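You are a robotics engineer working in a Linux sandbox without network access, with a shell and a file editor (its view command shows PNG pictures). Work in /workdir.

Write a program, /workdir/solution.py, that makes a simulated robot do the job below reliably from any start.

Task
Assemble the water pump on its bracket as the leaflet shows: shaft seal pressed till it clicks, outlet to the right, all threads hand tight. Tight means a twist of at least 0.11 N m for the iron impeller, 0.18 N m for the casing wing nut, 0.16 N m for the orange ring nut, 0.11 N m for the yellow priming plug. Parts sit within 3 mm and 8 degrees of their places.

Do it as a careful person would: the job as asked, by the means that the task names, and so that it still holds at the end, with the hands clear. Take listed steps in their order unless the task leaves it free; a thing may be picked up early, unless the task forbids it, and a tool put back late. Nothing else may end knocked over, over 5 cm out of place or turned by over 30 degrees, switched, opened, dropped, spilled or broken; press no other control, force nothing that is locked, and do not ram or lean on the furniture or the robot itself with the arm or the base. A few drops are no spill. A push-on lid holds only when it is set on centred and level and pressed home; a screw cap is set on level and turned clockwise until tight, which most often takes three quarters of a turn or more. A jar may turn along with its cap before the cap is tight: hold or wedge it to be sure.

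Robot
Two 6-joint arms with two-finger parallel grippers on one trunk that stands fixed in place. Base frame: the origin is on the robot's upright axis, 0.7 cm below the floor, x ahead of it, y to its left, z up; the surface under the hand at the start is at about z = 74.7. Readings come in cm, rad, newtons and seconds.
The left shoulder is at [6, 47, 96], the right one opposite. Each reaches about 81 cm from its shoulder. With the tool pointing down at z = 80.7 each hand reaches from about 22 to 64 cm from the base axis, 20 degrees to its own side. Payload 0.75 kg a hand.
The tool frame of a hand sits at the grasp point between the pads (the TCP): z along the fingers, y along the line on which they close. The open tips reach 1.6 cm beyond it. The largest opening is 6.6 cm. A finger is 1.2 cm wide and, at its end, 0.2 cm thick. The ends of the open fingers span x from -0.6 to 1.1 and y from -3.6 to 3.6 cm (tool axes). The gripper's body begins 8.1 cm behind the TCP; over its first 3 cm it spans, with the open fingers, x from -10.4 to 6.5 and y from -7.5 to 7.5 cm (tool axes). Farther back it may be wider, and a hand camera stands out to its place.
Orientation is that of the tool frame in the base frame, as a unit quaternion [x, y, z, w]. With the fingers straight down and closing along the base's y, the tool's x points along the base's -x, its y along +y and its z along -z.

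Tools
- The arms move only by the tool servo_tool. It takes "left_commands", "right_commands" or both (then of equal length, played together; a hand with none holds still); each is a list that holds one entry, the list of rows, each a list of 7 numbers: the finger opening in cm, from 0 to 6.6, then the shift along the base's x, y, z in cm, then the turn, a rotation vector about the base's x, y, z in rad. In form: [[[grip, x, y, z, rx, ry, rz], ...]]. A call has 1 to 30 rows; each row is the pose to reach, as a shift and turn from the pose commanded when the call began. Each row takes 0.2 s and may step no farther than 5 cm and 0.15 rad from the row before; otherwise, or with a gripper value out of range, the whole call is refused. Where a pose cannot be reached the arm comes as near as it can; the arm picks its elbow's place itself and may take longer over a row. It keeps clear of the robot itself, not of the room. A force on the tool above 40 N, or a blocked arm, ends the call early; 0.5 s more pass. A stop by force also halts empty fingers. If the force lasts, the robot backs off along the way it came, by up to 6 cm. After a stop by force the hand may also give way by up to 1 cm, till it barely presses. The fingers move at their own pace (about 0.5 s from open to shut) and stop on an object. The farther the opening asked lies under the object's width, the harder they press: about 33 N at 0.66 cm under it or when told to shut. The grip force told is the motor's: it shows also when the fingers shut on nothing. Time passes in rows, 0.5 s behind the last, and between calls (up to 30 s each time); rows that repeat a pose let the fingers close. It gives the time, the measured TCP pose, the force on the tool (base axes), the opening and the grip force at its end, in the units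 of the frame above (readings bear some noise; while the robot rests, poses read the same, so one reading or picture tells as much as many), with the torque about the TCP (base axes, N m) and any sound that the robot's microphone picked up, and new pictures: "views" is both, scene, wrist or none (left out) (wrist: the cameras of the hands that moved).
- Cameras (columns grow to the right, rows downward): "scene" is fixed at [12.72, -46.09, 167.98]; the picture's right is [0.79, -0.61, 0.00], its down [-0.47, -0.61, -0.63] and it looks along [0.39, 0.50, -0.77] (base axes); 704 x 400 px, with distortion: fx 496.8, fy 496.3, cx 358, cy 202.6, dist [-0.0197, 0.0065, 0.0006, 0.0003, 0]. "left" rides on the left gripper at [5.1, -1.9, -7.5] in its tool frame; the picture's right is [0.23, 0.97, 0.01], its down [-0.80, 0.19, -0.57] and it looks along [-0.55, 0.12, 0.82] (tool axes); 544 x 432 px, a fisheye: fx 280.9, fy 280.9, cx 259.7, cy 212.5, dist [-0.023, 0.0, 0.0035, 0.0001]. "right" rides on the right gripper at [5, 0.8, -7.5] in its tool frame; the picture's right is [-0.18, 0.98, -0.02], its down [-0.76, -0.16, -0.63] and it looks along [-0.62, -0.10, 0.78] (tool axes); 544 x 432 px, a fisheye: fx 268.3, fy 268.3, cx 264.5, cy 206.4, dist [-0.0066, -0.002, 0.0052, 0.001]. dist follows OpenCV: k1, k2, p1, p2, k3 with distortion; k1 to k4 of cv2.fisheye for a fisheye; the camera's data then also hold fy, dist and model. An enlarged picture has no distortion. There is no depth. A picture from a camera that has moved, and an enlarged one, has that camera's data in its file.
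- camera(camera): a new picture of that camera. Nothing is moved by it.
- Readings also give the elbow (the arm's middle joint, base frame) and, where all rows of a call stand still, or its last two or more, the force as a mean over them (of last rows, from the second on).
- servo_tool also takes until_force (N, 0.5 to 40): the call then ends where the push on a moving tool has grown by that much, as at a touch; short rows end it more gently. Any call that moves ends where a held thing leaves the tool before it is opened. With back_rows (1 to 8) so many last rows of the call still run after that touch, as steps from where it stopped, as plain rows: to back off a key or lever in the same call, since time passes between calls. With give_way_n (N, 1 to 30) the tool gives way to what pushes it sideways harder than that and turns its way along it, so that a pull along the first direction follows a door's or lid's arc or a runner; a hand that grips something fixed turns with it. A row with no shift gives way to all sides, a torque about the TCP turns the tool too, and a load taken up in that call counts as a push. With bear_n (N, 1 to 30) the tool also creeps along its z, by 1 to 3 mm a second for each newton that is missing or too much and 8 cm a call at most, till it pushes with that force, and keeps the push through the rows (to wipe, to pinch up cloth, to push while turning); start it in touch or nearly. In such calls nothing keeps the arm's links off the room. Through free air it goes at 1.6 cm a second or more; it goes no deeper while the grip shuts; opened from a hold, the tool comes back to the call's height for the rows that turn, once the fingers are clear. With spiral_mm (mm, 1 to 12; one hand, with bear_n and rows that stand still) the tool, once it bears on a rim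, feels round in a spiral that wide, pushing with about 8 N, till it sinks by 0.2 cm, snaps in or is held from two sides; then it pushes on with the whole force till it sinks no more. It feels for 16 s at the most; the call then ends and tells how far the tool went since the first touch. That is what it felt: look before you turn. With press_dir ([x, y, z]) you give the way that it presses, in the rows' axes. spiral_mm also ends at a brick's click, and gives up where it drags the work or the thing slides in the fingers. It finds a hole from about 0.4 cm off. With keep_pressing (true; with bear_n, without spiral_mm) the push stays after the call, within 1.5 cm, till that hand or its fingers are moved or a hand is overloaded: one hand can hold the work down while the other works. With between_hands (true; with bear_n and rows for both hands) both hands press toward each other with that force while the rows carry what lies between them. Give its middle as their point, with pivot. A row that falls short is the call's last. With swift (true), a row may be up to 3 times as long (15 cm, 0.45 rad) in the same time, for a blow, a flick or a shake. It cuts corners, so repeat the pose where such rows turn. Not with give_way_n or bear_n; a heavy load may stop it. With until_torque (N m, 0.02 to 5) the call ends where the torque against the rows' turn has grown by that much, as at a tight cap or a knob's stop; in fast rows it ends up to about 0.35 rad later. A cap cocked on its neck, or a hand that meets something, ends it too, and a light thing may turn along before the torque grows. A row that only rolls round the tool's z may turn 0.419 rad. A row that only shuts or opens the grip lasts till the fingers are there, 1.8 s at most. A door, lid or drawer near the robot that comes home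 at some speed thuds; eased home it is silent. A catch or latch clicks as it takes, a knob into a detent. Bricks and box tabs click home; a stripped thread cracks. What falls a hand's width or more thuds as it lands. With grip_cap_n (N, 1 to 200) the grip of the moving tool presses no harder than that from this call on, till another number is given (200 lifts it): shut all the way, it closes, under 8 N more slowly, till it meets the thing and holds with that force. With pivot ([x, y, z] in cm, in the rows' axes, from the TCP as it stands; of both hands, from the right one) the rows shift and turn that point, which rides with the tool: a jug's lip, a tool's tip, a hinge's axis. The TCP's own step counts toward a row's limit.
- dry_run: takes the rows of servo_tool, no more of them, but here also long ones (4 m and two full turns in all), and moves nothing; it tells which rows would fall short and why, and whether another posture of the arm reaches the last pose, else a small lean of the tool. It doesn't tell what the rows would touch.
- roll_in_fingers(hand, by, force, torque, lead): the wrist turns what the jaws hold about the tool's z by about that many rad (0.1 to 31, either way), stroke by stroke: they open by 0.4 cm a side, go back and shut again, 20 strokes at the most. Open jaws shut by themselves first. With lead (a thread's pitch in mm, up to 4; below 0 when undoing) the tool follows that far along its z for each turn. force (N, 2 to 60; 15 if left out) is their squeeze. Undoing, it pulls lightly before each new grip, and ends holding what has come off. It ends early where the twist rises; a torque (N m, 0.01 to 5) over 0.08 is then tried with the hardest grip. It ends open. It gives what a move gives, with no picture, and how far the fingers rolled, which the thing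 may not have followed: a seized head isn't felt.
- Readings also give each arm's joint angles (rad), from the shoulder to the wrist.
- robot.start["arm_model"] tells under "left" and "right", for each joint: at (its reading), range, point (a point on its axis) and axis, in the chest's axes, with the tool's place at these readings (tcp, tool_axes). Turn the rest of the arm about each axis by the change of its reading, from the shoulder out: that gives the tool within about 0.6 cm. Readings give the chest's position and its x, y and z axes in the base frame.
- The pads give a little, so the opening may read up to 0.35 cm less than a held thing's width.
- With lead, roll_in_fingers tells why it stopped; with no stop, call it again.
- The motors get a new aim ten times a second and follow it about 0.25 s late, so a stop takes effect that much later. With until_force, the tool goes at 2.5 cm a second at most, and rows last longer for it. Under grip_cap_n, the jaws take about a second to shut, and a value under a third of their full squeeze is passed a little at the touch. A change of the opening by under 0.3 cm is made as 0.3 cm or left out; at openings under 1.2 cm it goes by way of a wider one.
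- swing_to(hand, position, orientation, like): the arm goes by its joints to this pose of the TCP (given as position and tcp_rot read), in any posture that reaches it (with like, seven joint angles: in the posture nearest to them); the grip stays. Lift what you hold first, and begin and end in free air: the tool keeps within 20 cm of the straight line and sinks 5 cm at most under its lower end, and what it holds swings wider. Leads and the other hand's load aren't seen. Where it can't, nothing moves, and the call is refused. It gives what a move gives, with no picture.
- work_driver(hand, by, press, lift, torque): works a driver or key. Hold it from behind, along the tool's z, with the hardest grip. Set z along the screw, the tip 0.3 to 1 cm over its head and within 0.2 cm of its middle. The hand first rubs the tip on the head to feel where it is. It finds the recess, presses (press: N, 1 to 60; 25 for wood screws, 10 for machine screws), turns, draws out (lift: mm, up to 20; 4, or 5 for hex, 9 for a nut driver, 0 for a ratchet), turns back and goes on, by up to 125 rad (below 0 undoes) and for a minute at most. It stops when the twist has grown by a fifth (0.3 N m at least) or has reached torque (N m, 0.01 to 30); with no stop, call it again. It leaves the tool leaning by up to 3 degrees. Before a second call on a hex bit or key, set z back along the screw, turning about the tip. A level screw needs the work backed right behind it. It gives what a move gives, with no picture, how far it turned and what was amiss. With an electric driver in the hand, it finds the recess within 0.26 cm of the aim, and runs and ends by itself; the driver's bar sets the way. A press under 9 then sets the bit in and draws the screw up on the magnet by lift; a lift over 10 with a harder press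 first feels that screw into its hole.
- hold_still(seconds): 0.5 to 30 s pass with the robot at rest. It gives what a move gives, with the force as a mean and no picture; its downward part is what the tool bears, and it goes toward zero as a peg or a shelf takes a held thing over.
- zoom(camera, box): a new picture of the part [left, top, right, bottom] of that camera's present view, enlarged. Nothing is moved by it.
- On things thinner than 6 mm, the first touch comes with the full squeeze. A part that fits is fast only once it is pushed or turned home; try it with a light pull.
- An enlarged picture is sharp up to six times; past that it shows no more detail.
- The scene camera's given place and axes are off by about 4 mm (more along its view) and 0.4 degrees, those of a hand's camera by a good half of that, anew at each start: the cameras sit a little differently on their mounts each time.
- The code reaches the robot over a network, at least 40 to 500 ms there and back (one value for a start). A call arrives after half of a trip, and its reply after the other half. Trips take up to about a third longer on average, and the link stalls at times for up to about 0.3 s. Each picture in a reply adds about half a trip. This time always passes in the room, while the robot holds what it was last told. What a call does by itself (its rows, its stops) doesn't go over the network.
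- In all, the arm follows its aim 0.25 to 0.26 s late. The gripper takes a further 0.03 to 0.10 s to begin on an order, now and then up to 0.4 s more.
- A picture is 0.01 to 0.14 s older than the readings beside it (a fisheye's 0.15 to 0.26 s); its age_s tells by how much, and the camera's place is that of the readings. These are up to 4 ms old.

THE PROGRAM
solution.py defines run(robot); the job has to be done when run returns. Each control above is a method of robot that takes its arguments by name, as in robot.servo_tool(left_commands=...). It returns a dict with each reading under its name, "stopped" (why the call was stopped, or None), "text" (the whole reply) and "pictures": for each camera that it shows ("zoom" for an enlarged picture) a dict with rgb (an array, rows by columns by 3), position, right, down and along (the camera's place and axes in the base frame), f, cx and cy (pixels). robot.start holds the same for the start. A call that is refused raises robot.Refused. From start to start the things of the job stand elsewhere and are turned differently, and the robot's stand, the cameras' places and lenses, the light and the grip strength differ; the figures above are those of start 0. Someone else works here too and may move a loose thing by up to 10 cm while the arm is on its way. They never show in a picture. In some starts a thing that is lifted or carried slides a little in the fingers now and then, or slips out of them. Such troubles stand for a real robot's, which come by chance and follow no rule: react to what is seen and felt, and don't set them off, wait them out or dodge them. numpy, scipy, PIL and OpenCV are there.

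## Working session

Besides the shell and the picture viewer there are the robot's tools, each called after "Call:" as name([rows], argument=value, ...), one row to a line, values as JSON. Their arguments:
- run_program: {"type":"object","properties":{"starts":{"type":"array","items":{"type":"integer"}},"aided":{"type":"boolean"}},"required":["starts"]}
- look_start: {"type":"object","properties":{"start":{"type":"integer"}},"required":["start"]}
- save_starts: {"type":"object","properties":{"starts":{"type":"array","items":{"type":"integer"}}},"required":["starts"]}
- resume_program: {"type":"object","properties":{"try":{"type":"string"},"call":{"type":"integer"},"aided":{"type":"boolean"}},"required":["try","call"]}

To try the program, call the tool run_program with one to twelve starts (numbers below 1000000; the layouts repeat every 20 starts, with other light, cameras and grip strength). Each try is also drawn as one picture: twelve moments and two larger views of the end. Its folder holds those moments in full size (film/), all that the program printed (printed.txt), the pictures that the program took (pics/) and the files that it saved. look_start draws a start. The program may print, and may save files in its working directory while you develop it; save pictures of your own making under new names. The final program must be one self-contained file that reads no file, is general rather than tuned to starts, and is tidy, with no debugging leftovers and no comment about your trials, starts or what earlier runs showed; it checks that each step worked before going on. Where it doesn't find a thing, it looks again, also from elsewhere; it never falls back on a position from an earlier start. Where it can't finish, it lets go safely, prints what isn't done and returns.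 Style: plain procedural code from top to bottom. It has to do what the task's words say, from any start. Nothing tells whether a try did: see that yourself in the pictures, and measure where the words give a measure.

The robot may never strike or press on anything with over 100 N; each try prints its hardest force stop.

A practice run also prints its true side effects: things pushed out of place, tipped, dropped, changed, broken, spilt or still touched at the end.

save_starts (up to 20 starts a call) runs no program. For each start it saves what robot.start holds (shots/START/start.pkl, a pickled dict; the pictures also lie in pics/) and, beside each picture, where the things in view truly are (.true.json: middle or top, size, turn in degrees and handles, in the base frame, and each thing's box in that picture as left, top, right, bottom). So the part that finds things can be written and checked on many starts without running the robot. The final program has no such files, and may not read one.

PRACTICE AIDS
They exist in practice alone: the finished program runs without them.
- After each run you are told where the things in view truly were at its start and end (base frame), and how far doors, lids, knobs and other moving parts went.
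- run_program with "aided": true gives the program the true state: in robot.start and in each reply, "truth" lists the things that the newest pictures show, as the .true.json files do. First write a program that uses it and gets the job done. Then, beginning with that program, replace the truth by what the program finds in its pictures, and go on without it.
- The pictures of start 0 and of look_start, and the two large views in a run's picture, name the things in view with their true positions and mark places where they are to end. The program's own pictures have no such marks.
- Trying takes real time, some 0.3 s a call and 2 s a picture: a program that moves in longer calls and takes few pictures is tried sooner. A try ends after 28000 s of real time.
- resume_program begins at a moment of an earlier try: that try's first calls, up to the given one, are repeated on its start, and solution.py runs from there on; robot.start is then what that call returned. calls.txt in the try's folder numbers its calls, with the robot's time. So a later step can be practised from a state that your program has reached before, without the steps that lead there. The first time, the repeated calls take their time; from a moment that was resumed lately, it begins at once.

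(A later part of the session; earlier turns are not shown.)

```bash
cd /workdir/dev && ls && wc -l src/*.py && cat b && cat build.sh && cat e10.py && cat devtail.py
```

```text
__pycache__
b
ba.py
build.sh
calls.py
cam.py
devtail.py
e1.py
e10.py
e11.py
e12.py
e13.py
e2.py
e3.py
e4.py
e5.py
e6.py
e7.py
e8.py
e9.py
ed.py
fiterr.py
fiterr2.py
kin.py
lg
lib.py
m.png
m2.png
m3.png
mont.py
o0
o1
offline.py
p1.py
p2.py
p3.py
p4.py
par
sfm.py
sh.py
src
src_026
t.py
t1.py
t2.py
t3.py
t4.py
t5.py
t6.py
t7.py
t8.py
t9.py
t_base.py
t_br.py
t_cal.py
t_cal2.py
t_col.py
t_col2.py
t_col3.py
t_cov.py
t_det.py
t_f2.py
t_fing.py
t_gap.py
t_hull.py
t_ins.py
t_ins2.py
t_lift.py
t_miss.py
t_p1.py
t_p2.py
t_p3.py
t_p4.py
t_plan.py
t_rank.py
t_rg.py
t_seal.py
t_servo.py
t_servo2.py
t_servo3.py
t_show.py
t_st.py
t_tq.py
t_tq2.py
t_tr.py
t_trim.py
trims.npy
tune.py
   260 src/10_geometry.py
   140 src/14_solids.py
    56 src/15_shapes.py
   263 src/20_motion.py
   155 src/25_fit.py
   161 src/30_calib.py
   208 src/35_find.py
   146 src/38_search.py
   157 src/40_plan.py
   257 src/45_handle.py
   112 src/50_screw.py
   219 src/60_job.py
  2134 total
#!/bin/bash
/workdir/dev/build.sh dev/${1:-e1}.py
#!/bin/bash
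# usage: build.sh [experiment file]  (no argument: final program)
cd /workdir
if [ -z "$1" ]; then cat dev/src/*.py > solution.py; else (echo 'import os; os.environ["OPENBLAS_NUM_THREADS"]="1"'; cat dev/src/*.py dev/devtail.py "$@") > solution.py; fi
(echo 'import os; os.environ["OPENBLAS_NUM_THREADS"]="1"'; cat dev/src/*.py dev/devtail.py dev/offline.py) > dev/lib.py
python3 -m py_compile solution.py
_attempt = attempt
FAILS = {}
def attempt(step, *arguments):
    try: ok = _attempt(step, *arguments)
    except Exception:
        say('Error', traceback.format_exc()); ok = False
    if not ok and step in (mount, find_again):
        name = arguments[0]; FAILS[name] = FAILS.get(name, 0) + 1
        if FAILS[name] >= 4 and name != 'casing':
            say('SETBACK SKIPPED', name); print('skipped', name); _attempt(free_hands); ORDER.remove(name)
            if name == 'washer': ORDER.remove('plug')
    return ok
def experiment(robot):
    global PATIENCE
    PATIENCE = 5500
    _run(robot)


# ---------------------------------------------------------------- dev only
import pickle, time, traceback, sys, os, resource, copy
np.set_printoptions(precision=2, suppress=True, linewidth=170)
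DEV = dict(n=0, t0=time.time(), log=None, truth={}, pics=0)
_command = command
def command(name, **arguments):
    reply = _command(name, **arguments)
    DEV['n'] += 1
    DEV['pics'] += len(reply.get('pictures') or {})
    if reply.get('truth'): DEV['truth'] = reply['truth']
    if DEV['log']:
        slim = {k: v for k, v in reply.items() if k != 'pictures'}
        slim['pictures'] = {c: {a: b for a, b in p.items() if a != 'rgb'} for c, p in (reply.get('pictures') or {}).items()}
        pickle.dump((DEV['n'], name, arguments, slim), DEV['log']); DEV['log'].flush()
    return reply
def say(*a):
    line = ' '.join(f'{x:.2f}' if isinstance(x, float) else str(x) for x in a)
    if DEV.get('out'):
        DEV['out'].write(f"[{DEV['n']} c{time.process_time():.0f}] {line}\n"); DEV['out'].flush()
    else: print(line)
def pack(v):
    return dict({k: x for k, x in v.items() if k not in ('rgb', 'soft', 'energy', 'flat')}, jpg=cv2.imencode('.png', v['rgb'])[1])
_run = run
def run(robot):
    DEV['log'] = open('log.pkl', 'wb'); DEV['out'] = open('out.txt', 'w'); DEV['truth'] = robot.start.get('truth')
    pickle.dump(robot.start, DEV['log'])
    try:
        experiment(robot)
    except BaseException:
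        say(traceback.format_exc()); print(traceback.format_exc()[-400:])
    print(f"real {time.time()-DEV['t0']:.0f} cpu {time.process_time():.0f} pics {DEV['pics']} mem {resource.getrusage(0).ru_maxrss//1024}")

def draw(v, solids, screens=(), col=(255, 0, 255), im=None, count=1200):
    im = v['rgb'].copy() if im is None else im
    for p in visible_edges(solids, v, screens, count)[1]: cv2.circle(im, tuple((p * 16).round().astype(int)), 10, col, -1, cv2.LINE_AA, 4)
    return im
KINDS={'brass shim':'shim','cream diffuser':'diffuser','red neck ring':'neck ring','check valve':'valve','grey hose tail':'hose tail','green plug washer':'washer','shaft seal':'seal','iron impeller':'impeller','orange ring nut':'ring nut','large casing gasket':'gasket','blue pump casing':'casing','casing wing nut':'wing nut','yellow priming plug':'plug'}

_as_view = as_view
def as_view(camera, picture): return dict(_as_view(camera, picture), n=DEV['n'])
def slim(v): return {k: x for k, x in v.items() if k not in ('rgb', 'soft', 'energy', 'flat')}
def show(tag, view, solids, screens=()):
    if DEV['log']:
        with open('shows.pkl', 'ab') as f: pickle.dump((tag, slim(view), solids, screens, ROOM['size']), f)
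def dump(tag):
    R = dict(ROOM, views=[slim(v) for v in ROOM.get('views', [])])
    pickle.dump((ARM, R, BODY, DEV['n']), open(f"state_{DEV['n']}.pkl", 'wb')); say('STATE', tag)
def restore(robot, path):
    A, R, B, DEV['n'] = pickle.load(open(path, 'rb')); ARM.update(A); ROOM.update(R); BODY.clear(); BODY.update(B); LINK.update(robot=robot, readings=robot.start, heard="")
def tail(r): return ' | '.join(l[:130] for l in r['text'].split('\n') if (l.startswith(('heard', 'stopped', 'note')) or ':' not in l[:24]) and 'joints allow' not in l)
def true_of(word): return [(t['centre'], t.get('turn'), t.get('size')) for t in (DEV['truth'] or []) if word in t['name']]
def near_truth(body):
    T = [t for t in (DEV['truth'] or []) if KINDS.get(t['name']) == body['kind']]
    t = min(T, key=lambda t: norm(body['pose'][:3, 3] - t['centre']), default=None)
    return (t['centre'], t.get('yaw'), t.get('tilt')) if t else ''
def auto_restore(robot, pattern):
    import glob
    def miss(path):
        A = pickle.load(open(path, 'rb'))[0]
        return sum(norm(A[h]['aim'][:3, 3] - robot.start[h + '_position']) for h in HANDS)
    path = min((p for q in pattern.split() for p in glob.glob('/workdir/runs/' + q.replace(':', '_start').replace('=', '/state_') + '.pkl')), key=miss)
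    restore(robot, path); say('restored', path)
def step(f, name):
    if name not in BODY: attempt(find_again, name)
    dump(f'{name} {f.__name__}')
    if not attempt(f, name):
        attempt(free_hands)
        if name in BODY: attempt(look_again, name)
        return False
    return True
def pic(tag, hand, point, r):
    show(tag, close_up(hand, point, r), [])
```

```bash
cd /workdir/dev && cat src/60_job.py
```

```text
# ---------------------------------------------------------------- the job

# A seat's height over the flange; and over that seat, where the part meets its guide, the highest at which it is down,
# and how far it is lowered.
Seat = namedtuple("Seat", "height entry down lowest")
SEATS = {"seal": Seat(0, 2.5, 0.6, 0.25), "shim": Seat(1.16, 1.34, 0.85, 0), "impeller": Seat(1.4, 1.14, 0.85, 0),
         "gasket": Seat(0, 4.5, 1.2, 0.9), "diffuser": Seat(0, 2.8, 0.2, -0.2), "neck ring": Seat(3.2, 1.77, 2.05, 1.72),
         "casing": Seat(0.3, 5.7, 0.3, -0.2), "wing nut": Seat(4.6, 1.4, 1.15, 0.7), "washer": Seat(4.63, 0.1, 0.3, 0),
         "plug": Seat(3.72, 1.13, 0.65, 0), "valve": Seat(6.31, 0.72, 0.3, -0.2), "hose tail": Seat(7.33, 1.25, 0.3, -0.2),
         "ring nut": Seat(5.96, 4.03, 0.85, 0)}
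PATIENCE = 7200    # s after which no new step is begun
NO_SEATS = np.zeros((0, 4, 4))
CENTRED = {"gasket": 0.13, "neck ring": 0.22, "washer": 0.28}    # parts that are let go unguided: how far off centre they may lie


def seats_of(name):
    """The poses in which the part may end."""
    kind = kind_of(name)
    place = UP * SEATS[kind].height + (PORT * [1, 1, 0] if kind in ("washer", "plug") else 0)
    if kind == "wing nut":
        place = carry_points(spin(2, STUD_ANGLES[int(name[-1]) - 1]), place + [STUD_CIRCLE, 0, 0])
    return BODY["bracket"]["pose"] @ frame(np.outer([0] if kind == "casing" else ALL_ROUND, UP), place * ROOM["size"])


def on_guide(name, reach=0.3):
    """Whether the part stands upright over its seat, as low as it gets by itself."""
    pose = BODY[name]["pose"]
    *aside, height = (pose - seats_of(name)[0])[:3, 3]
    return norm(aside) < reach and -0.5 < height < SEATS[kind_of(name)].down + 0.1 and tilt_of(pose) < 0.25


def in_place(name):
    """Whether the part, as it was last seen, sits level in its seat."""
    pose, seat = BODY[name]["pose"], seats_of(name)[0]
    *aside, height = (pose - seat)[:3, 3]
    return (norm(aside) < CENTRED.get(name, 0.25) and height < 0.3 and tilt_of(pose) < 0.025 + 0.1 * (name != "gasket")
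            and (name != "casing" or abs(wrapped(yaw_of(pose) - yaw_of(seat))) < 0.1))


def carry(name, seats=NO_SEATS):
    """Take the part to one of the seats and return the hand that holds it there, or else set it down on an empty place."""
    cost, hand, grip, width, goal = choose_move(name, seats)
    if cost > 55:
        raise Setback(f"no grip reaches the {name}")
    PAST["grips"].append((name, BODY[name]["pose"] @ grip))
    take(hand, name, grip, width)
    if any(np.allclose(goal, seat) for seat in seats):
        LINK["heard"] = ""
        if name == "gasket":
            lay_gasket(hand, goal)
        else:
            insert(hand, name, goal)
        return hand
    set_down(hand, goal)
    look_again(name)
    return None


def confirm(hand, name, seat):
    """Draw the hand back and see whether the part sits in its place."""
    body = BODY[name]
    rise(hand, max(depth_of(body, tool_pose(hand)) + 2.5, 0.5))
    if name in ("gasket", "neck ring"):
        squeeze(hand, 3 if name == "gasket" else FULL_OPEN)
        body["pose"] = seat
    if not sight(hand, name, 0.4, True):
        raise Setback(f"the {name} is not seen in its place")
    say('SEATED', name, (twist_between(seat, body['pose']) * [57, 57, 0, 10, 10, 10]).round(1), near_truth(body))
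    return in_place(name)


def mount(name):
    """Take the part one move further: to a stop on the bench, or into its place, made fast and seen to sit there."""
    body, seat = BODY[name], seats_of(name)[0]
    kind = body["kind"]
    if kind in TIGHT and on_guide(name) or kind == "gasket" and on_guide(name, 0.7) or in_place(name) and (kind != "seal" or clicked()):
        hand = min(HANDS, key=lambda hand: norm((tool_pose(hand) - seat)[:3, 3]))
    elif not (hand := carry(name, seats_of(name))):
        return
    elif kind == "seal":
        press_home(hand)
    elif kind == "wing nut":
        let_go(hand)
        confirm(hand, name, seat)
    if kind in TIGHT:
        hand = screw_home(hand, name, seat)
    elif body["hand"]:
        let_go(hand)
    for _ in range(8):
        if confirm(hand, name, seat) or kind in TIGHT:
            place = body["pose"] if kind == "washer" else seat
            body.update(mounted=True, pose=frame(UP * yaw_of(body["pose"] if kind in WINGED else seat), place[:3, 3]))
            return
        if kind != "gasket" or not on_guide(name, 0.7):
            break
        hand = nudge_gasket(seat)
    raise Setback(f"the {name} does not sit in its place")


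def cost_if(name, supposed):
    """How hard the part would be to take if other parts were at the supposed poses."""
    actual = {other: BODY[other] for other in supposed if other in BODY and other != name}
    BODY.update({other: dict(body, pose=supposed[other]) for other, body in actual.items()})
    cost = choose_move(name, NO_SEATS)[0]
    BODY.update(actual)
    return min(cost, 60)


def hindrances(name):
    """Loose parts that are better moved first: they bar the way to this one, or the growing pump would bar the way to them."""
    def near(other):
        return [part for part in left_over()[1:] if part in BODY and norm((BODY[part]["pose"] - BODY[other]["pose"])[:3, 3]) < 20]

    seats, cost = seats_of(name), cost_if(name, {})
    found = [other for other in near(name) if cost > 15 and cost_if(name, {other: np.eye(4)}) + cost_if(other, {}) < cost - 8]
    if name == "seal" or name == "casing" and np.allclose(choose_move(name, seats)[-1], seats[0]):
        pump = {other: seats_of(other)[0] for other in ("casing", "hose tail")}
        found += [other for other in near("bracket") if ORDER.index(other) > ORDER.index("casing")
                  and 18 * (name == "seal") <= cost_if(other, {}) < cost_if(other, pump) - 2]
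    return found


def look_again(name):
    """Forget the part unless a close look finds it where it is thought to be."""
    PAST["places"][name] = BODY[name]["pose"][:3, 3]
    inspect(name, BODY.pop(name)["pose"], 2)


def find_again(name):
    """Look for a lost part from all sides of the place where it last was, and then all over the bench."""
    pump = BODY["bracket"]["pose"][:3, 3]
    point = np.r_[PAST["places"].get(name, pump)[:2], ROOM["bench"] + 2]
    views = [snapshot(look_at(point, 7, wish=np.array([np.cos(angle), np.sin(angle), 1.8])))
             for angle in len(PAST["mistakes"]) + ALL_ROUND[::4]]
    if name in PAST["places"] and (search_bench([name], views, point)
                                   or norm(point - pump) < 12 and search(name, views, places_on_pump(name, views), True)):
        return
    for hand in HANDS:
        park(hand)
    views += survey("left") + survey("right")
    if not (search_bench([name], views) or search(name, views, places_on_pump(name, views), True)):
        raise Setback(f"the {name} is not to be seen")
    ROOM["edges"] = raised_edges(views)
    map_obstacles()


def lay_down(hand, name):
    """Lift the held part off the pump and put it on the bench."""
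    held = BODY[name]["held"]
    BODY[name]["pose"] = tool_pose(hand) @ held
    if not rise(hand, SEATS[kind_of(name)].entry + 1):
        places = resting_poses(name)
        tools = places @ inv(held)
        set_down(hand, places[np.argmin(strain(hand, tools) + tools[:, 2, 2] + 3 * crowding(tools, gap_of(hand), name) ** 2)])


def free_hands():
    """Put down what is held, unless it is on its thread, and draw both hands up."""
    for name, body in BODY.items():
        if body["hand"] and not shut_on_nothing(body["hand"]) and not (body["kind"] in TIGHT and on_guide(name)):
            attempt(lay_down, body["hand"], name)
    for hand in HANDS:
        if load_of(hand) or tool_pose(hand)[2, 3] < ROOM["bench"] + 20:
            let_go(hand)
            rise(hand, 4)


def check_washer():
    """The washer lies loose until the plug is through it: see that it is still in its place."""
    look_again("washer")
    if "washer" in BODY:
        BODY["washer"]["mounted"] = on_guide("washer", 0.38)


def attempt(step, *arguments):
    """Carry out a step. Returns whether it worked."""
    try:
        step(*arguments)
    except (Setback, LINK["robot"].Refused) as trouble:
        say('SETBACK', trouble)
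        return False
    return True


def assemble():
    """Mount the parts in the leaflet's order; after a setback, look where things are and try anew."""
    tries = dict.fromkeys(ORDER, 0)
    while (due := left_over()) and tries[due[0]] < 12 and LINK["readings"]["t"] < PATIENCE:
        name, step = due[0], mount
        if missing := [other for other in due if other not in BODY and (other == name or not tries[other])]:
            name, step = missing[0], find_again
        elif movable := [other for other in hindrances(name) if tries[other] < 3]:
            name, step = movable[0], carry
        tries[name] += 1
        dump(f'{name} {step.__name__}')
        if not attempt(step, name):
            attempt(free_hands)
            if name in BODY:
                attempt(look_again, name)
            if due[0] == "plug" and not ("plug" in BODY and on_guide("plug")):
                attempt(check_washer)


def left_over():
    return [name for name in ORDER if not BODY.get(name, {}).get("mounted")]


def run(robot):
    begin(robot)
    try:
        if any(attempt(take_stock) for _ in range(3)):
            assemble()
    finally:
        attempt(free_hands)
        for hand in HANDS:
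            attempt(park, hand)
        print("Not mounted: " + ", ".join(left_over()) if left_over() else "The pump is assembled.")
```

```bash
cd /workdir/dev && cat src/45_handle.py
```

```text
# ---------------------------------------------------------------- taking and setting down

STIFFNESS = np.array([43.0, 265, 600, 600, 600, 600])    # of the joints, in N m per rad


def squeeze(hand, opening):
    play(hand, [ARM[hand]["aim"]] * 2, opening)


def same_turn(kind, pose, like):
    """The pose turned about the part's own axis, as far as that changes nothing, to be nearest the other one."""
    turn = inv(pose) @ like
    angle = np.arctan2(turn[1, 0] - turn[0, 1], turn[0, 0] + turn[1, 1])
    return pose @ spin(2, angle - wrapped(angle, 2 * np.pi if kind == "casing" else np.pi if kind in WINGED else 1e-6))


def sway_of(view, screen):
    """How far from its known place the pump shows in this picture."""
    return fit(assembly(), [view], np.repeat([0.001, 0.08], 3), [screen], (6, 3, 1.5))[0]


def sight(hand, name, reach, on_pump=False):
    """Measure anew where the part is. Returns whether it was seen."""
    body = BODY[name]
    kind, old = body["kind"], body["pose"]
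    view = close_up(hand, skin_of(kind, old), reach + 0.6 + on_pump)
    if on_pump:
        view["pose"] = inv(sway_of(view, (kind, old))) @ view["pose"]
    guesses = turned(old, middle_of(kind, old), np.arange(-3, 5) * np.pi / 8 if kind in WINGED else 0.0)
    others = [(other["kind"], other["pose"]) for other in BODY.values() if other is not body]
    pose, likeness = recognise(kind, guesses, [view], [reach, reach, 0.25 if on_pump else 0.12], others)
    if not on_pump or likeness < -0.1: say('sight', name, twist_between(old, same_turn(kind, pose, old)) * [57, 57, 57, 10, 10, 10], likeness)
    show('sight', view, [(kind, pose)], standing(name))
    seen = likeness > (-0.22 if on_pump else -0.15)
    if seen:
        body["pose"] = same_turn(kind, pose, old)
    return seen


def levelled(pose):
    """The pose stood upright if it nearly is."""
    return frame(UP * yaw_of(pose), pose[:3, 3]) if tilt_of(pose) < 0.08 else pose


def depth_of(body, tool):
    """How far the finger tips are below the top of the part."""
    return skin_of(body["kind"], body["pose"])[:, 2].max() - carry_points(tool, TIP)[2]


def way_out(hand, name):
    """The shift that a gripped part needs before it can be lifted: out from under the pump's overhangs, or nearer to the arm."""
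    kind, pose, tool = BODY[name]["kind"], BODY[name]["pose"], tool_pose(hand)
    offset, skin = (middle_of(kind, pose) - BODY["bracket"]["pose"][:3, 3]) * [1, 1, 0], skin_of(kind, pose)[::2]
    if kind == "gasket" and norm(offset) < 1.3:
        return -1.3 * offset
    if kind == "casing" and norm(offset) > 8 and overreach(hand, tool) > 1.5:
        shifts = -overreach(hand, tool) * spin(2, heading(hand, tool[:3, 3]) + np.array([0, 0.3, -0.3, 0.6, -0.6]))[:, :3, 0]
        return max(shifts, key=lambda shift: room_at(np.vstack([skin + shift / 2, skin + shift]), name, 1.0).min())
    column = np.vstack(skin + np.arange(1, 10, 0.5)[:, None, None] * UP)
    shifts = np.outer(np.arange(0, 4.1, 0.5), unit(offset)) * (pose[2, 3] < ROOM["bench"] + 2)
    return max(shifts, key=lambda shift: min(0.6, *(distance_to(*piece, column + shift).min() for piece in assembly())))


def take(hand, name, grip, width):
    """Go to the part, grip it and lift it."""
    body = BODY[name]
    kind = body["kind"]
    thin = kind in ("shim", "washer") or kind == "wing nut" and tilt_of(body["pose"]) > 1
    soft = kind == "neck ring"
    above = depth_of(body, body["pose"] @ grip) + 0.6
    travel(hand, raised(hand, levelled(body["pose"]) @ grip, above + 1.2), width + 1.0)
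    for reach, height in ((0.8, above), (0.25, min(above, 0.45))):
        seen = sight(hand, name, reach)
        goal = levelled(body["pose"]) @ grip
        if not seen or norm(twist_between(tool_pose(hand), goal)[:3]) > 0.45:
            raise Setback(f"the {name} is not where it was")
        sink(hand, shifted(goal, height * UP), 0.5)
        settle(hand, shifted(goal, height * UP), 0.08)
    for last in (False, False, True):
        if sink(hand, shifted(goal, -(0.05 + 0.15 * thin) * UP), 0.2) > 0.1 * thin - 0.28 or last:
            break
        say('overshot', tip_miss(hand, goal) * 10)
        rise(hand, 1.2)
    say('at grip', tip_miss(hand, goal) * 10, LINK['readings'][hand + '_contact_force'][2])
    squeeze(hand, (width - 0.33) * soft)
    say('gap', gap_of(hand), width, LINK['readings'][hand + '_gripper_force'])
    if shut_on_nothing(hand) or gap_of(hand) > width + 0.3:
        raise Setback(f"the fingers have missed the {name}")
    held, shift = inv(tool_pose(hand)) @ levelled(body["pose"]), way_out(hand, name)
    if shift.any():
        say('way out', shift)
        follow(hand, joints_for(hand, shifted(tool_pose(hand), 0.7 * UP + np.outer([0.2, 1], shift))), pace=1.0)
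    if "force" in rise(hand, 2.5) or shut_on_nothing(hand):
        raise Setback(f"the {name} does not come up")
    body.update(hand=hand, held=held)
    if kind != "gasket":
        watch(hand)


def watch(hand, seat=None):
    """Measure how the part sits in the fingers and, given its seat, where that is from this posture."""
    body, tool = load_of(hand), tool_pose(hand)
    kind, pose = body["kind"], tool @ body["held"]
    view = close_up(hand, np.vstack([skin_of(kind, pose), skin_of(kind, pose if seat is None else seat)]), 1.0)
    found, likeness = recognise(kind, pose, [view], [0.6 if kind == "neck ring" else 0.3] * 2 + [0.3], assembly(), 0.1)
    if likeness < -0.05:
        hinge = tool @ frame(shift=TIP)
        guesses = [turned(hinge @ spin(1, tilt) @ inv(hinge) @ pose, hinge[:3, 3], turn)
                   for tilt, turn in zip(*combinations(np.arange(-0.8, 0.9, 0.2), [-0.35, 0, 0.35]))]
        slipped, better = recognise(kind, guesses, [view], [0.8, 0.8, 0.8], assembly(), 0.15, 4)
        if better > likeness + 0.03:
            found, likeness = slipped, better
    found = same_turn(kind, fit([(kind, found)], [view], np.repeat([0.05, 0.1], 3), assembly(), (2, 1.2))[0] @ found, pose)
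    play_left = max(distance_to(*finger, skin_of(kind, found)).min() for finger in gripper_solids(tool, gap_of(hand))[:2])
    change = twist_between(body['held'], inv(tool) @ found) * [57, 57, 57, 10, 10, 10]; show('watch', view, [(kind, found)], assembly())
    if seat is None or likeness < -0.25 or play_left > 0.45: say('watch', change.round(1), likeness, play_left)
    if likeness < -0.25 or play_left > 0.45 or shut_on_nothing(hand):
        raise Setback(f"the {kind} is not seen in the fingers")
    body.update(pose=found, held=inv(tool) @ found)
    if seat is None:
        return None
    seen = sway_of(view, (kind, found)) @ seat
    say('watch', change.round(1), likeness, 'sway', ((seen - seat)[:3, 3] * 10).round(1), 'off', (twist_between(seen, found) * [57, 57, 57, 10, 10, 10]).round(1))
    if kind == "plug" and in_sight(skin_of("washer", BODY["washer"]["pose"]), view["pose"][:3, 3],
                                   [(kind, found), *hands_in(view)]).mean() > 0.5:
        if not (sight(hand, "washer", 0.4, True) and on_guide("washer", 0.45)):
            raise Setback("the washer has shifted")
        say('washer', (BODY["washer"]["pose"] - seats_of('washer')[0])[:3, 3] * 10)
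    return seen


def let_go(hand, opening=None):
    """Open the fingers, by default just as far as the held part needs."""
    body = load_of(hand)
    if body:
        body.update(hand=None, pose=tool_pose(hand) @ body["held"])
    squeeze(hand, opening or gap_of(hand) + {"neck ring": 0.75, "gasket": 0.5}.get(body and body["kind"], 1.0))


def set_down(hand, goal):
    body = load_of(hand)
    tool = goal @ inv(body["held"])
    travel(hand, raised(hand, tool, 1.2))
    sink(hand, shifted(tool, -0.3 * UP), 0.25, 0.3)
    let_go(hand)
    rise(hand, depth_of(body, tool_pose(hand)) + 2)


def wiggle(hand):
    """Let the finger tips feel round in a small spiral."""
    angles, radii = np.arange(29) * np.pi / 4, np.interp(np.arange(29), [0, 18, 25, 28], [0.03, 0.14, 0.14, 0])
    turns = frame(spin(2, angles)[:, :3, 0] * radii[:, None] / (TOOL_LENGTH + TIP[2]))
    play(hand, ARM[hand]["aim"] @ frame(shift=-TOOL_LENGTH * UP) @ turns @ frame(shift=TOOL_LENGTH * UP))


def insert(hand, name, seat):
    """Lower the held part over its guide until it is down and centred."""
    body = BODY[name]
    _, entry, enough, lowest = np.multiply(SEATS[body["kind"]], ROOM["size"])

    def tool_for(above):
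        lead = (BODY["washer"]["pose"] - seat)[:3, 3] * [1, 1, 0] if name == "plug" and above > 0.8 else 0
        tool = shifted(seen, above * UP + lead) @ inv(body["held"])
        if tool[2, 2] > -0.25 or norm(wrist_offset(hand, tool)) > 60 or crowding(shifted(tool, 1.2 * UP), gap_of(hand), name) > 1.2:
            raise Setback(f"the {name} has turned in the fingers")
        return tool

    seen, height = seat, entry
    travel(hand, raised(hand, tool_for(lowest), height + 1.5 - lowest))
    seen = watch(hand, seat)
    for count in range(12):
        follow(hand, joints_for(hand, tool_for(height + 0.8)), pace=1.0)
        sink(hand, tool_for(height + 0.35), 0.3)
        seen = shifted(watch(hand, seat), spin(2, 2.4 * count)[:3, 0] * 0.015 * max(count - 3, 0) * (height > enough))
        settle(hand, tool_for(height + 0.2), 0.05, 8)
        say('aligned', (tip_miss(hand, tool_for(height)) * 10).round(1))
        for above in [above for above in (height - 0.25, height - 0.5) if above > lowest + 0.25] + [lowest]:
            goal = tool_for(above)
            if sink(hand, goal, *((0.15, 0.7) if above > height - 0.6 else (0.3, 0.4))) > max(0.1, enough - above):
                before = tip_miss(hand, goal)
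                wiggle(hand)
                say('wiggle', above, before * 10, tip_miss(hand, goal) * 10, LINK['readings'][hand + '_contact_force'][2])
            ended = above == lowest or tip_miss(hand, goal)[2] < -0.2
            if ended or body["kind"] == "wing nut":
                say('down', (tip_miss(hand, tool_for(lowest)) * 10).round(1), LINK['readings'][hand + '_contact_force'], near_truth(body))
                seen = watch(hand, seat)
            if ended or tilt_of(body["pose"]) > 0.12:
                break
        *aside, height = (body["pose"] - seen)[:3, 3]
        if height < enough and tilt_of(body["pose"]) < 0.2 and norm(aside) < CENTRED.get(name, 0.8) * (0.6 + 0.05 * count):
            return
        if tilt_of(body["pose"]) > 0.12:
            height = entry
    raise Setback(f"the {name} does not go on")


def lay_gasket(hand, seat):
    """Lower the limp gasket between the studs, land its far side beyond the lip and draw it back against it."""
    tool = seat @ inv(BODY["gasket"]["held"])
    across = unit((seat[:3, 3] - carry_points(tool, TIP)) * [1, 1, 0])
    travel(hand, raised(hand, tool, 7.5 + DROOP))
    for height, lead, step in ((6.3 + DROOP, 0.1, 0.5), (1 + DROOP, 0.25, 0.7), (DROOP, 0.4, 0.3), (1.4, 0.1, 0.25), (0.9, 0, 0.25)):
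        goal = raised(hand, shifted(tool, lead * across), height)
        sink(hand, goal, step)
        say('gasket', height, tip_miss(hand, goal) * 10, near_truth(dict(BODY['gasket'], pose=seat)))
        if shut_on_nothing(hand):
            raise Setback("the gasket has slipped out")
        if height == 1 + DROOP:
            tool = sway_of(close_up(hand, skin_of("gasket", seat), 1.0), ("gasket", shifted(seat, DROOP * UP))) @ tool


def clicked():
    return LINK["heard"].endswith(("snap", "click"))


def press_home(hand):
    """Bear down on the held part, each time harder or a little to another side, until it is heard to snap in."""
    aim, joints, tip = ARM[hand]["aim"], joints_now(hand), frame(shift=TIP)
    levers = twist_between(forward(hand, joints) @ tip, forward(hand, joints + 1e-4 * np.eye(6)) @ tip)[:, 3:] / 1e-2
    for count, force in enumerate((20, 20, 23, 23, 26, 26, 29, 32)):
        push = spin(2, joints[0] + 2.4 * (count - 1))[:3, :3] @ [-5 * (count > 0), 0, -force]
        shares = np.interp(np.arange(28), [0, 15, 19, 26], [0, 1, 1, 0])
        if play(hand, forward(hand, inverse(hand, aim) + np.outer(shares, levers @ push / STIFFNESS))):
            play(hand, aim)
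        say('press', force, LINK['heard'], LINK['readings'][hand + '_position'], LINK['readings'][hand + '_contact_force'])
        if clicked():
            return
        rise(hand, 0.5)
        play(hand, aim)
    raise Setback("the seal has not clicked")


def nudge_gasket(seat):
    """Push the gasket off the lip: set the shut fingers beside it where it stands out, and open them."""
    body = BODY["gasket"]
    tools, _, prices = grips_of("gasket")
    off = (body["pose"] - seat)[:3, 3] * [1, 1, 0]
    outward = unit((carry_points(seat @ tools, [TIP])[:, 0] - seat[:3, 3]) * [1, 1, 0])
    goals = shifted(seat @ tools, outward * (0.8 + norm(off)) + 0.06 * UP)
    costs = np.array([grip_costs(hand, "gasket", seat) for hand in HANDS]) + prices + 30 * (1 - outward @ unit(off))
    index, cost = cheapest(costs, lambda _, grip: price_of(
        crowding(shifted(goals[grip], np.outer([0.4, 2, 4], UP)), [0, 1.2], "gasket").max()))
    if cost > 25:
        raise Setback("no finger gets beside the gasket")
    hand, goal = HANDS[index[0]], goals[index[1]]
    travel(hand, raised(hand, goal, 1.5), 0)
    sink(hand, goal, 0.3)
    for _ in range(8):
        if 0.12 < norm(tip_miss(hand, goal) * [1, 1, 2]) < 1:
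            trim(hand, goal)
    say('nudge', hand, off * 10, cost, tip_miss(hand, goal) * 10)
    squeeze(hand, 1.0 + 2 * norm(off))
    squeeze(hand, 0)
    rise(hand, 5, FULL_OPEN / 4)
    return hand
```

```bash
cd /workdir/dev && cat src/50_screw.py
```

```text
# ---------------------------------------------------------------- threads

NOTCH = np.pi / 36    # strokes are planned in steps of this angle
TIGHT = {"impeller": 0.11, "wing nut": 0.18, "plug": 0.11, "ring nut": 0.16}    # N m
MARGIN = 0.13    # by how much a single reading of the twist has to be higher


def free_opening(kind):
    """The opening at which the fingers can turn round the part."""
    return grips_of(kind)[1][abs(grips_of(kind)[0][:, 2, 1]) < 0.1].max() + 1.0


def idle_turns(kind):
    """For each grip, through what angle it may slip before it drives the part by its wings."""
    tools, widths, _ = grips_of(kind, True)
    ahead = tools[:, 0, 1] * tools[:, 1, 1]
    return np.maximum(0.9 - ahead * np.where(widths > 1.5, 6, 1), 0) * (widths > 1) * (kind in WINGED)


def stroke_lengths(hand, name, place):
    """For each turn of the part at that place and each grip, through what angle the hand can turn it clockwise."""
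    tools, widths, _ = grips_of(kind_of(name), True)
    poses = (frame(np.outer(NOTCH * np.arange(72), UP), place + 0.15 * UP)[:, None] @ tools).reshape(-1, 4, 4)
    _, first, same = np.unique(np.round(poses.reshape(-1, 16), 3) + 0.0, axis=0, return_index=True, return_inverse=True)
    fine = (strain(hand, shifted(poses[first], UP)) < 2.5) & (poses[first, 2, 2] < -0.52) & (abs(poses[first, 2, 1]) < 0.2)
    fine[fine] = crowding(poses[first[fine]], free_opening(kind_of(name)), name) < 0.85
    for width in set(widths):
        own = fine & (widths[first % len(tools)] == width)
        fine[own] = crowding(poses[first[own]], width, name) < 0.85
    fine = fine[same].reshape(72, -1)
    return NOTCH * (np.cumprod([np.roll(fine, back, 0) for back in range(37)], 0).sum(0) - 1)


def regrip(hand, body, goal, width):
    """Shut the fingers anew on a part that sits on its thread. Returns whether they hold it as they should."""
    opening, ends = free_opening(body["kind"]), np.array([tool_pose(hand), goal])
    way = forward(hand, np.linspace(*inverse(hand, ends), 20))
    tips = np.linspace(*carry_points(ends, [TIP])[:, 0], 20) + np.outer(np.interp(range(20), [0, 2, 14, 19], [0.4, 0.9, 0.9, 0.7]), UP)
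    if norm(tip_miss(hand, goal)) > 1.5 or follow(hand, joints_for(hand, shifted(way, tips - carry_points(way, [TIP])[:, 0])), opening, trust=0.6):
        travel(hand, raised(hand, goal, depth_of(body, goal) + 1), opening)
    sink(hand, shifted(goal, 0.12 * UP), 0.4)
    settle(hand, goal, 0.13, 5)
    if norm(twist_between(tool_pose(hand), goal) * [4, 4, 4, 1, 1, 1]) > 0.9:
        say('REGRIP off', twist_between(tool_pose(hand), goal) * [57, 57, 57, 10, 10, 10])
        return False
    before = tip_miss(hand, goal)
    reckon_aim(hand)
    squeeze(hand, 0)
    say('regrip', before * 10, tip_miss(hand, goal) * 10, gap_of(hand), width)
    if (1.2 if body["kind"] == "wing nut" else width) - 0.5 < gap_of(hand) < width + 0.4:
        body.update(hand=hand, held=inv(goal) @ body["pose"])
    else:
        say('REGRIP failed', gap_of(hand), width, tip_miss(hand, goal) * 10)
        squeeze(hand, opening)
    return body["hand"] == hand


def stroke(hand, body, angle, pace):
    """Turn the held part clockwise about its upright axis and let go under load. Returns the twist that it stood."""
    axis, gap = body["pose"][:3, 3], gap_of(hand)
    way = turned(shifted(body["pose"] @ inv(body["held"]), -0.15 * UP), axis, np.linspace(0, -angle, 30))
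    way = way[:max([4, *np.flatnonzero(strain(hand, way) < np.inf) + 1])]
    held_up = "torque" in follow(hand, joints_for(hand, way[1:]), pace=pace, trust=0.0, until_torque=TIGHT[body["kind"]] + MARGIN)
    if held_up:
        follow(hand, joints_for(hand, turned(tool_pose(hand), axis, -0.08)), trust=0.0)
    say('twist', hand, round(np.degrees(angle)), 'lean', round(np.degrees(np.pi - tilt_of(way[0]))), 'err', (twist_between(way[-1], tool_pose(hand)) * [57, 57, 57, 10, 10, 10]).round(1), 'Fz', LINK['readings'][hand + '_contact_force'][2], 'Mz', LINK['readings'][hand + '_moment'][2], 'gap', gap, gap_of(hand))
    twist = (LINK["readings"][hand + "_moment"][2] + MARGIN * held_up) * (gap_of(hand) > gap - 0.35)
    let_go(hand, free_opening(body["kind"]))
    body["pose"] = frame(UP * yaw_of(body["pose"]), axis)
    return twist


def screw_home(hand, name, seat):
    """Turn the part down its thread, stroke by stroke, until it is tight. Returns the hand that did it."""
    body, axis = BODY[name], seat[:3, 3]
    kind = body["kind"]
    tools, widths, prices = grips_of(kind, True)
    lengths = np.array([stroke_lengths(own, name, axis) for own in HANDS])
    gains = 2 * np.sqrt(np.clip(lengths - idle_turns(kind), 0, 1.6)) + 0.3 * lengths
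    merits = np.where(lengths > 0, gains - 0.4 * prices - 1.5 * (np.pi - tilt_of(tools)) ** 2, -np.inf)
    say('strokes', np.degrees(lengths.max(2).max(1)), 'least', np.degrees((lengths - idle_turns(kind)).max(2).min(1)))
    twists, firm, unseen = [0.1], 0, 0
    for _ in range(90):
        height, notch = body["pose"][2, 3] - axis[2], round(yaw_of(body["pose"]) / NOTCH) % 72
        body["pose"] = frame(UP * yaw_of(body["pose"]), axis + height * UP)
        if body["hand"]:
            side, grip = HANDS.index(hand), norm(tools - inv(body["held"]), axis=(1, 2)).argmin()
        else:
            choices = merits[:, notch] + 0.7 * np.array([[own == hand] for own in HANDS])
            if choices.max() == -np.inf:
                raise Setback(f"no grip can turn the {name}")
            side, grip = np.unravel_index(choices.argmax(), choices.shape)
            hand = HANDS[side]
        firm_before, firm = firm, 0
        if body["hand"] or regrip(hand, body, turned(body["pose"], axis, -0.03) @ tools[grip], widths[grip]):
            slow = height < 0.25
            twists.append(stroke(hand, body, np.clip(lengths[side, notch, grip], 0.2, 1.8 if slow else 3.1), 0.5 if slow else 1.0))
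            spare = twists[-1] - np.median(twists[:12]) - TIGHT[kind]
            firm = (firm_before + 1 + 2 * spare / MARGIN) * (spare > 0)
        if not sight(hand, name, 0.1, True):
            rise(hand, depth_of(body, tool_pose(hand)) + 1.5)
            unseen += not sight(hand, name, 0.3, True)
        say('TORQUE', twists[-1] - np.median(twists[:12]), firm, 'height', body['pose'][2, 3] - axis[2], 'tilt', round(np.degrees(tilt_of(body['pose']))), 'yaw', round(np.degrees(yaw_of(body['pose']))), near_truth(body))
        if unseen > 1 or not on_guide(name):
            raise Setback(f"the {name} is not on its thread")
        if firm >= 3 and body["pose"][2, 3] - axis[2] < min(0.15 + 0.02 * firm, 0.35):
            return hand
        if abs(wrapped(yaw_of(body["pose"]) - notch * NOTCH)) < 0.1:
            merits[side, notch, norm(tools - tools[grip], axis=(1, 2)) < 0.6] -= 0.3
    raise Setback(f"the {name} does not get tight")
```

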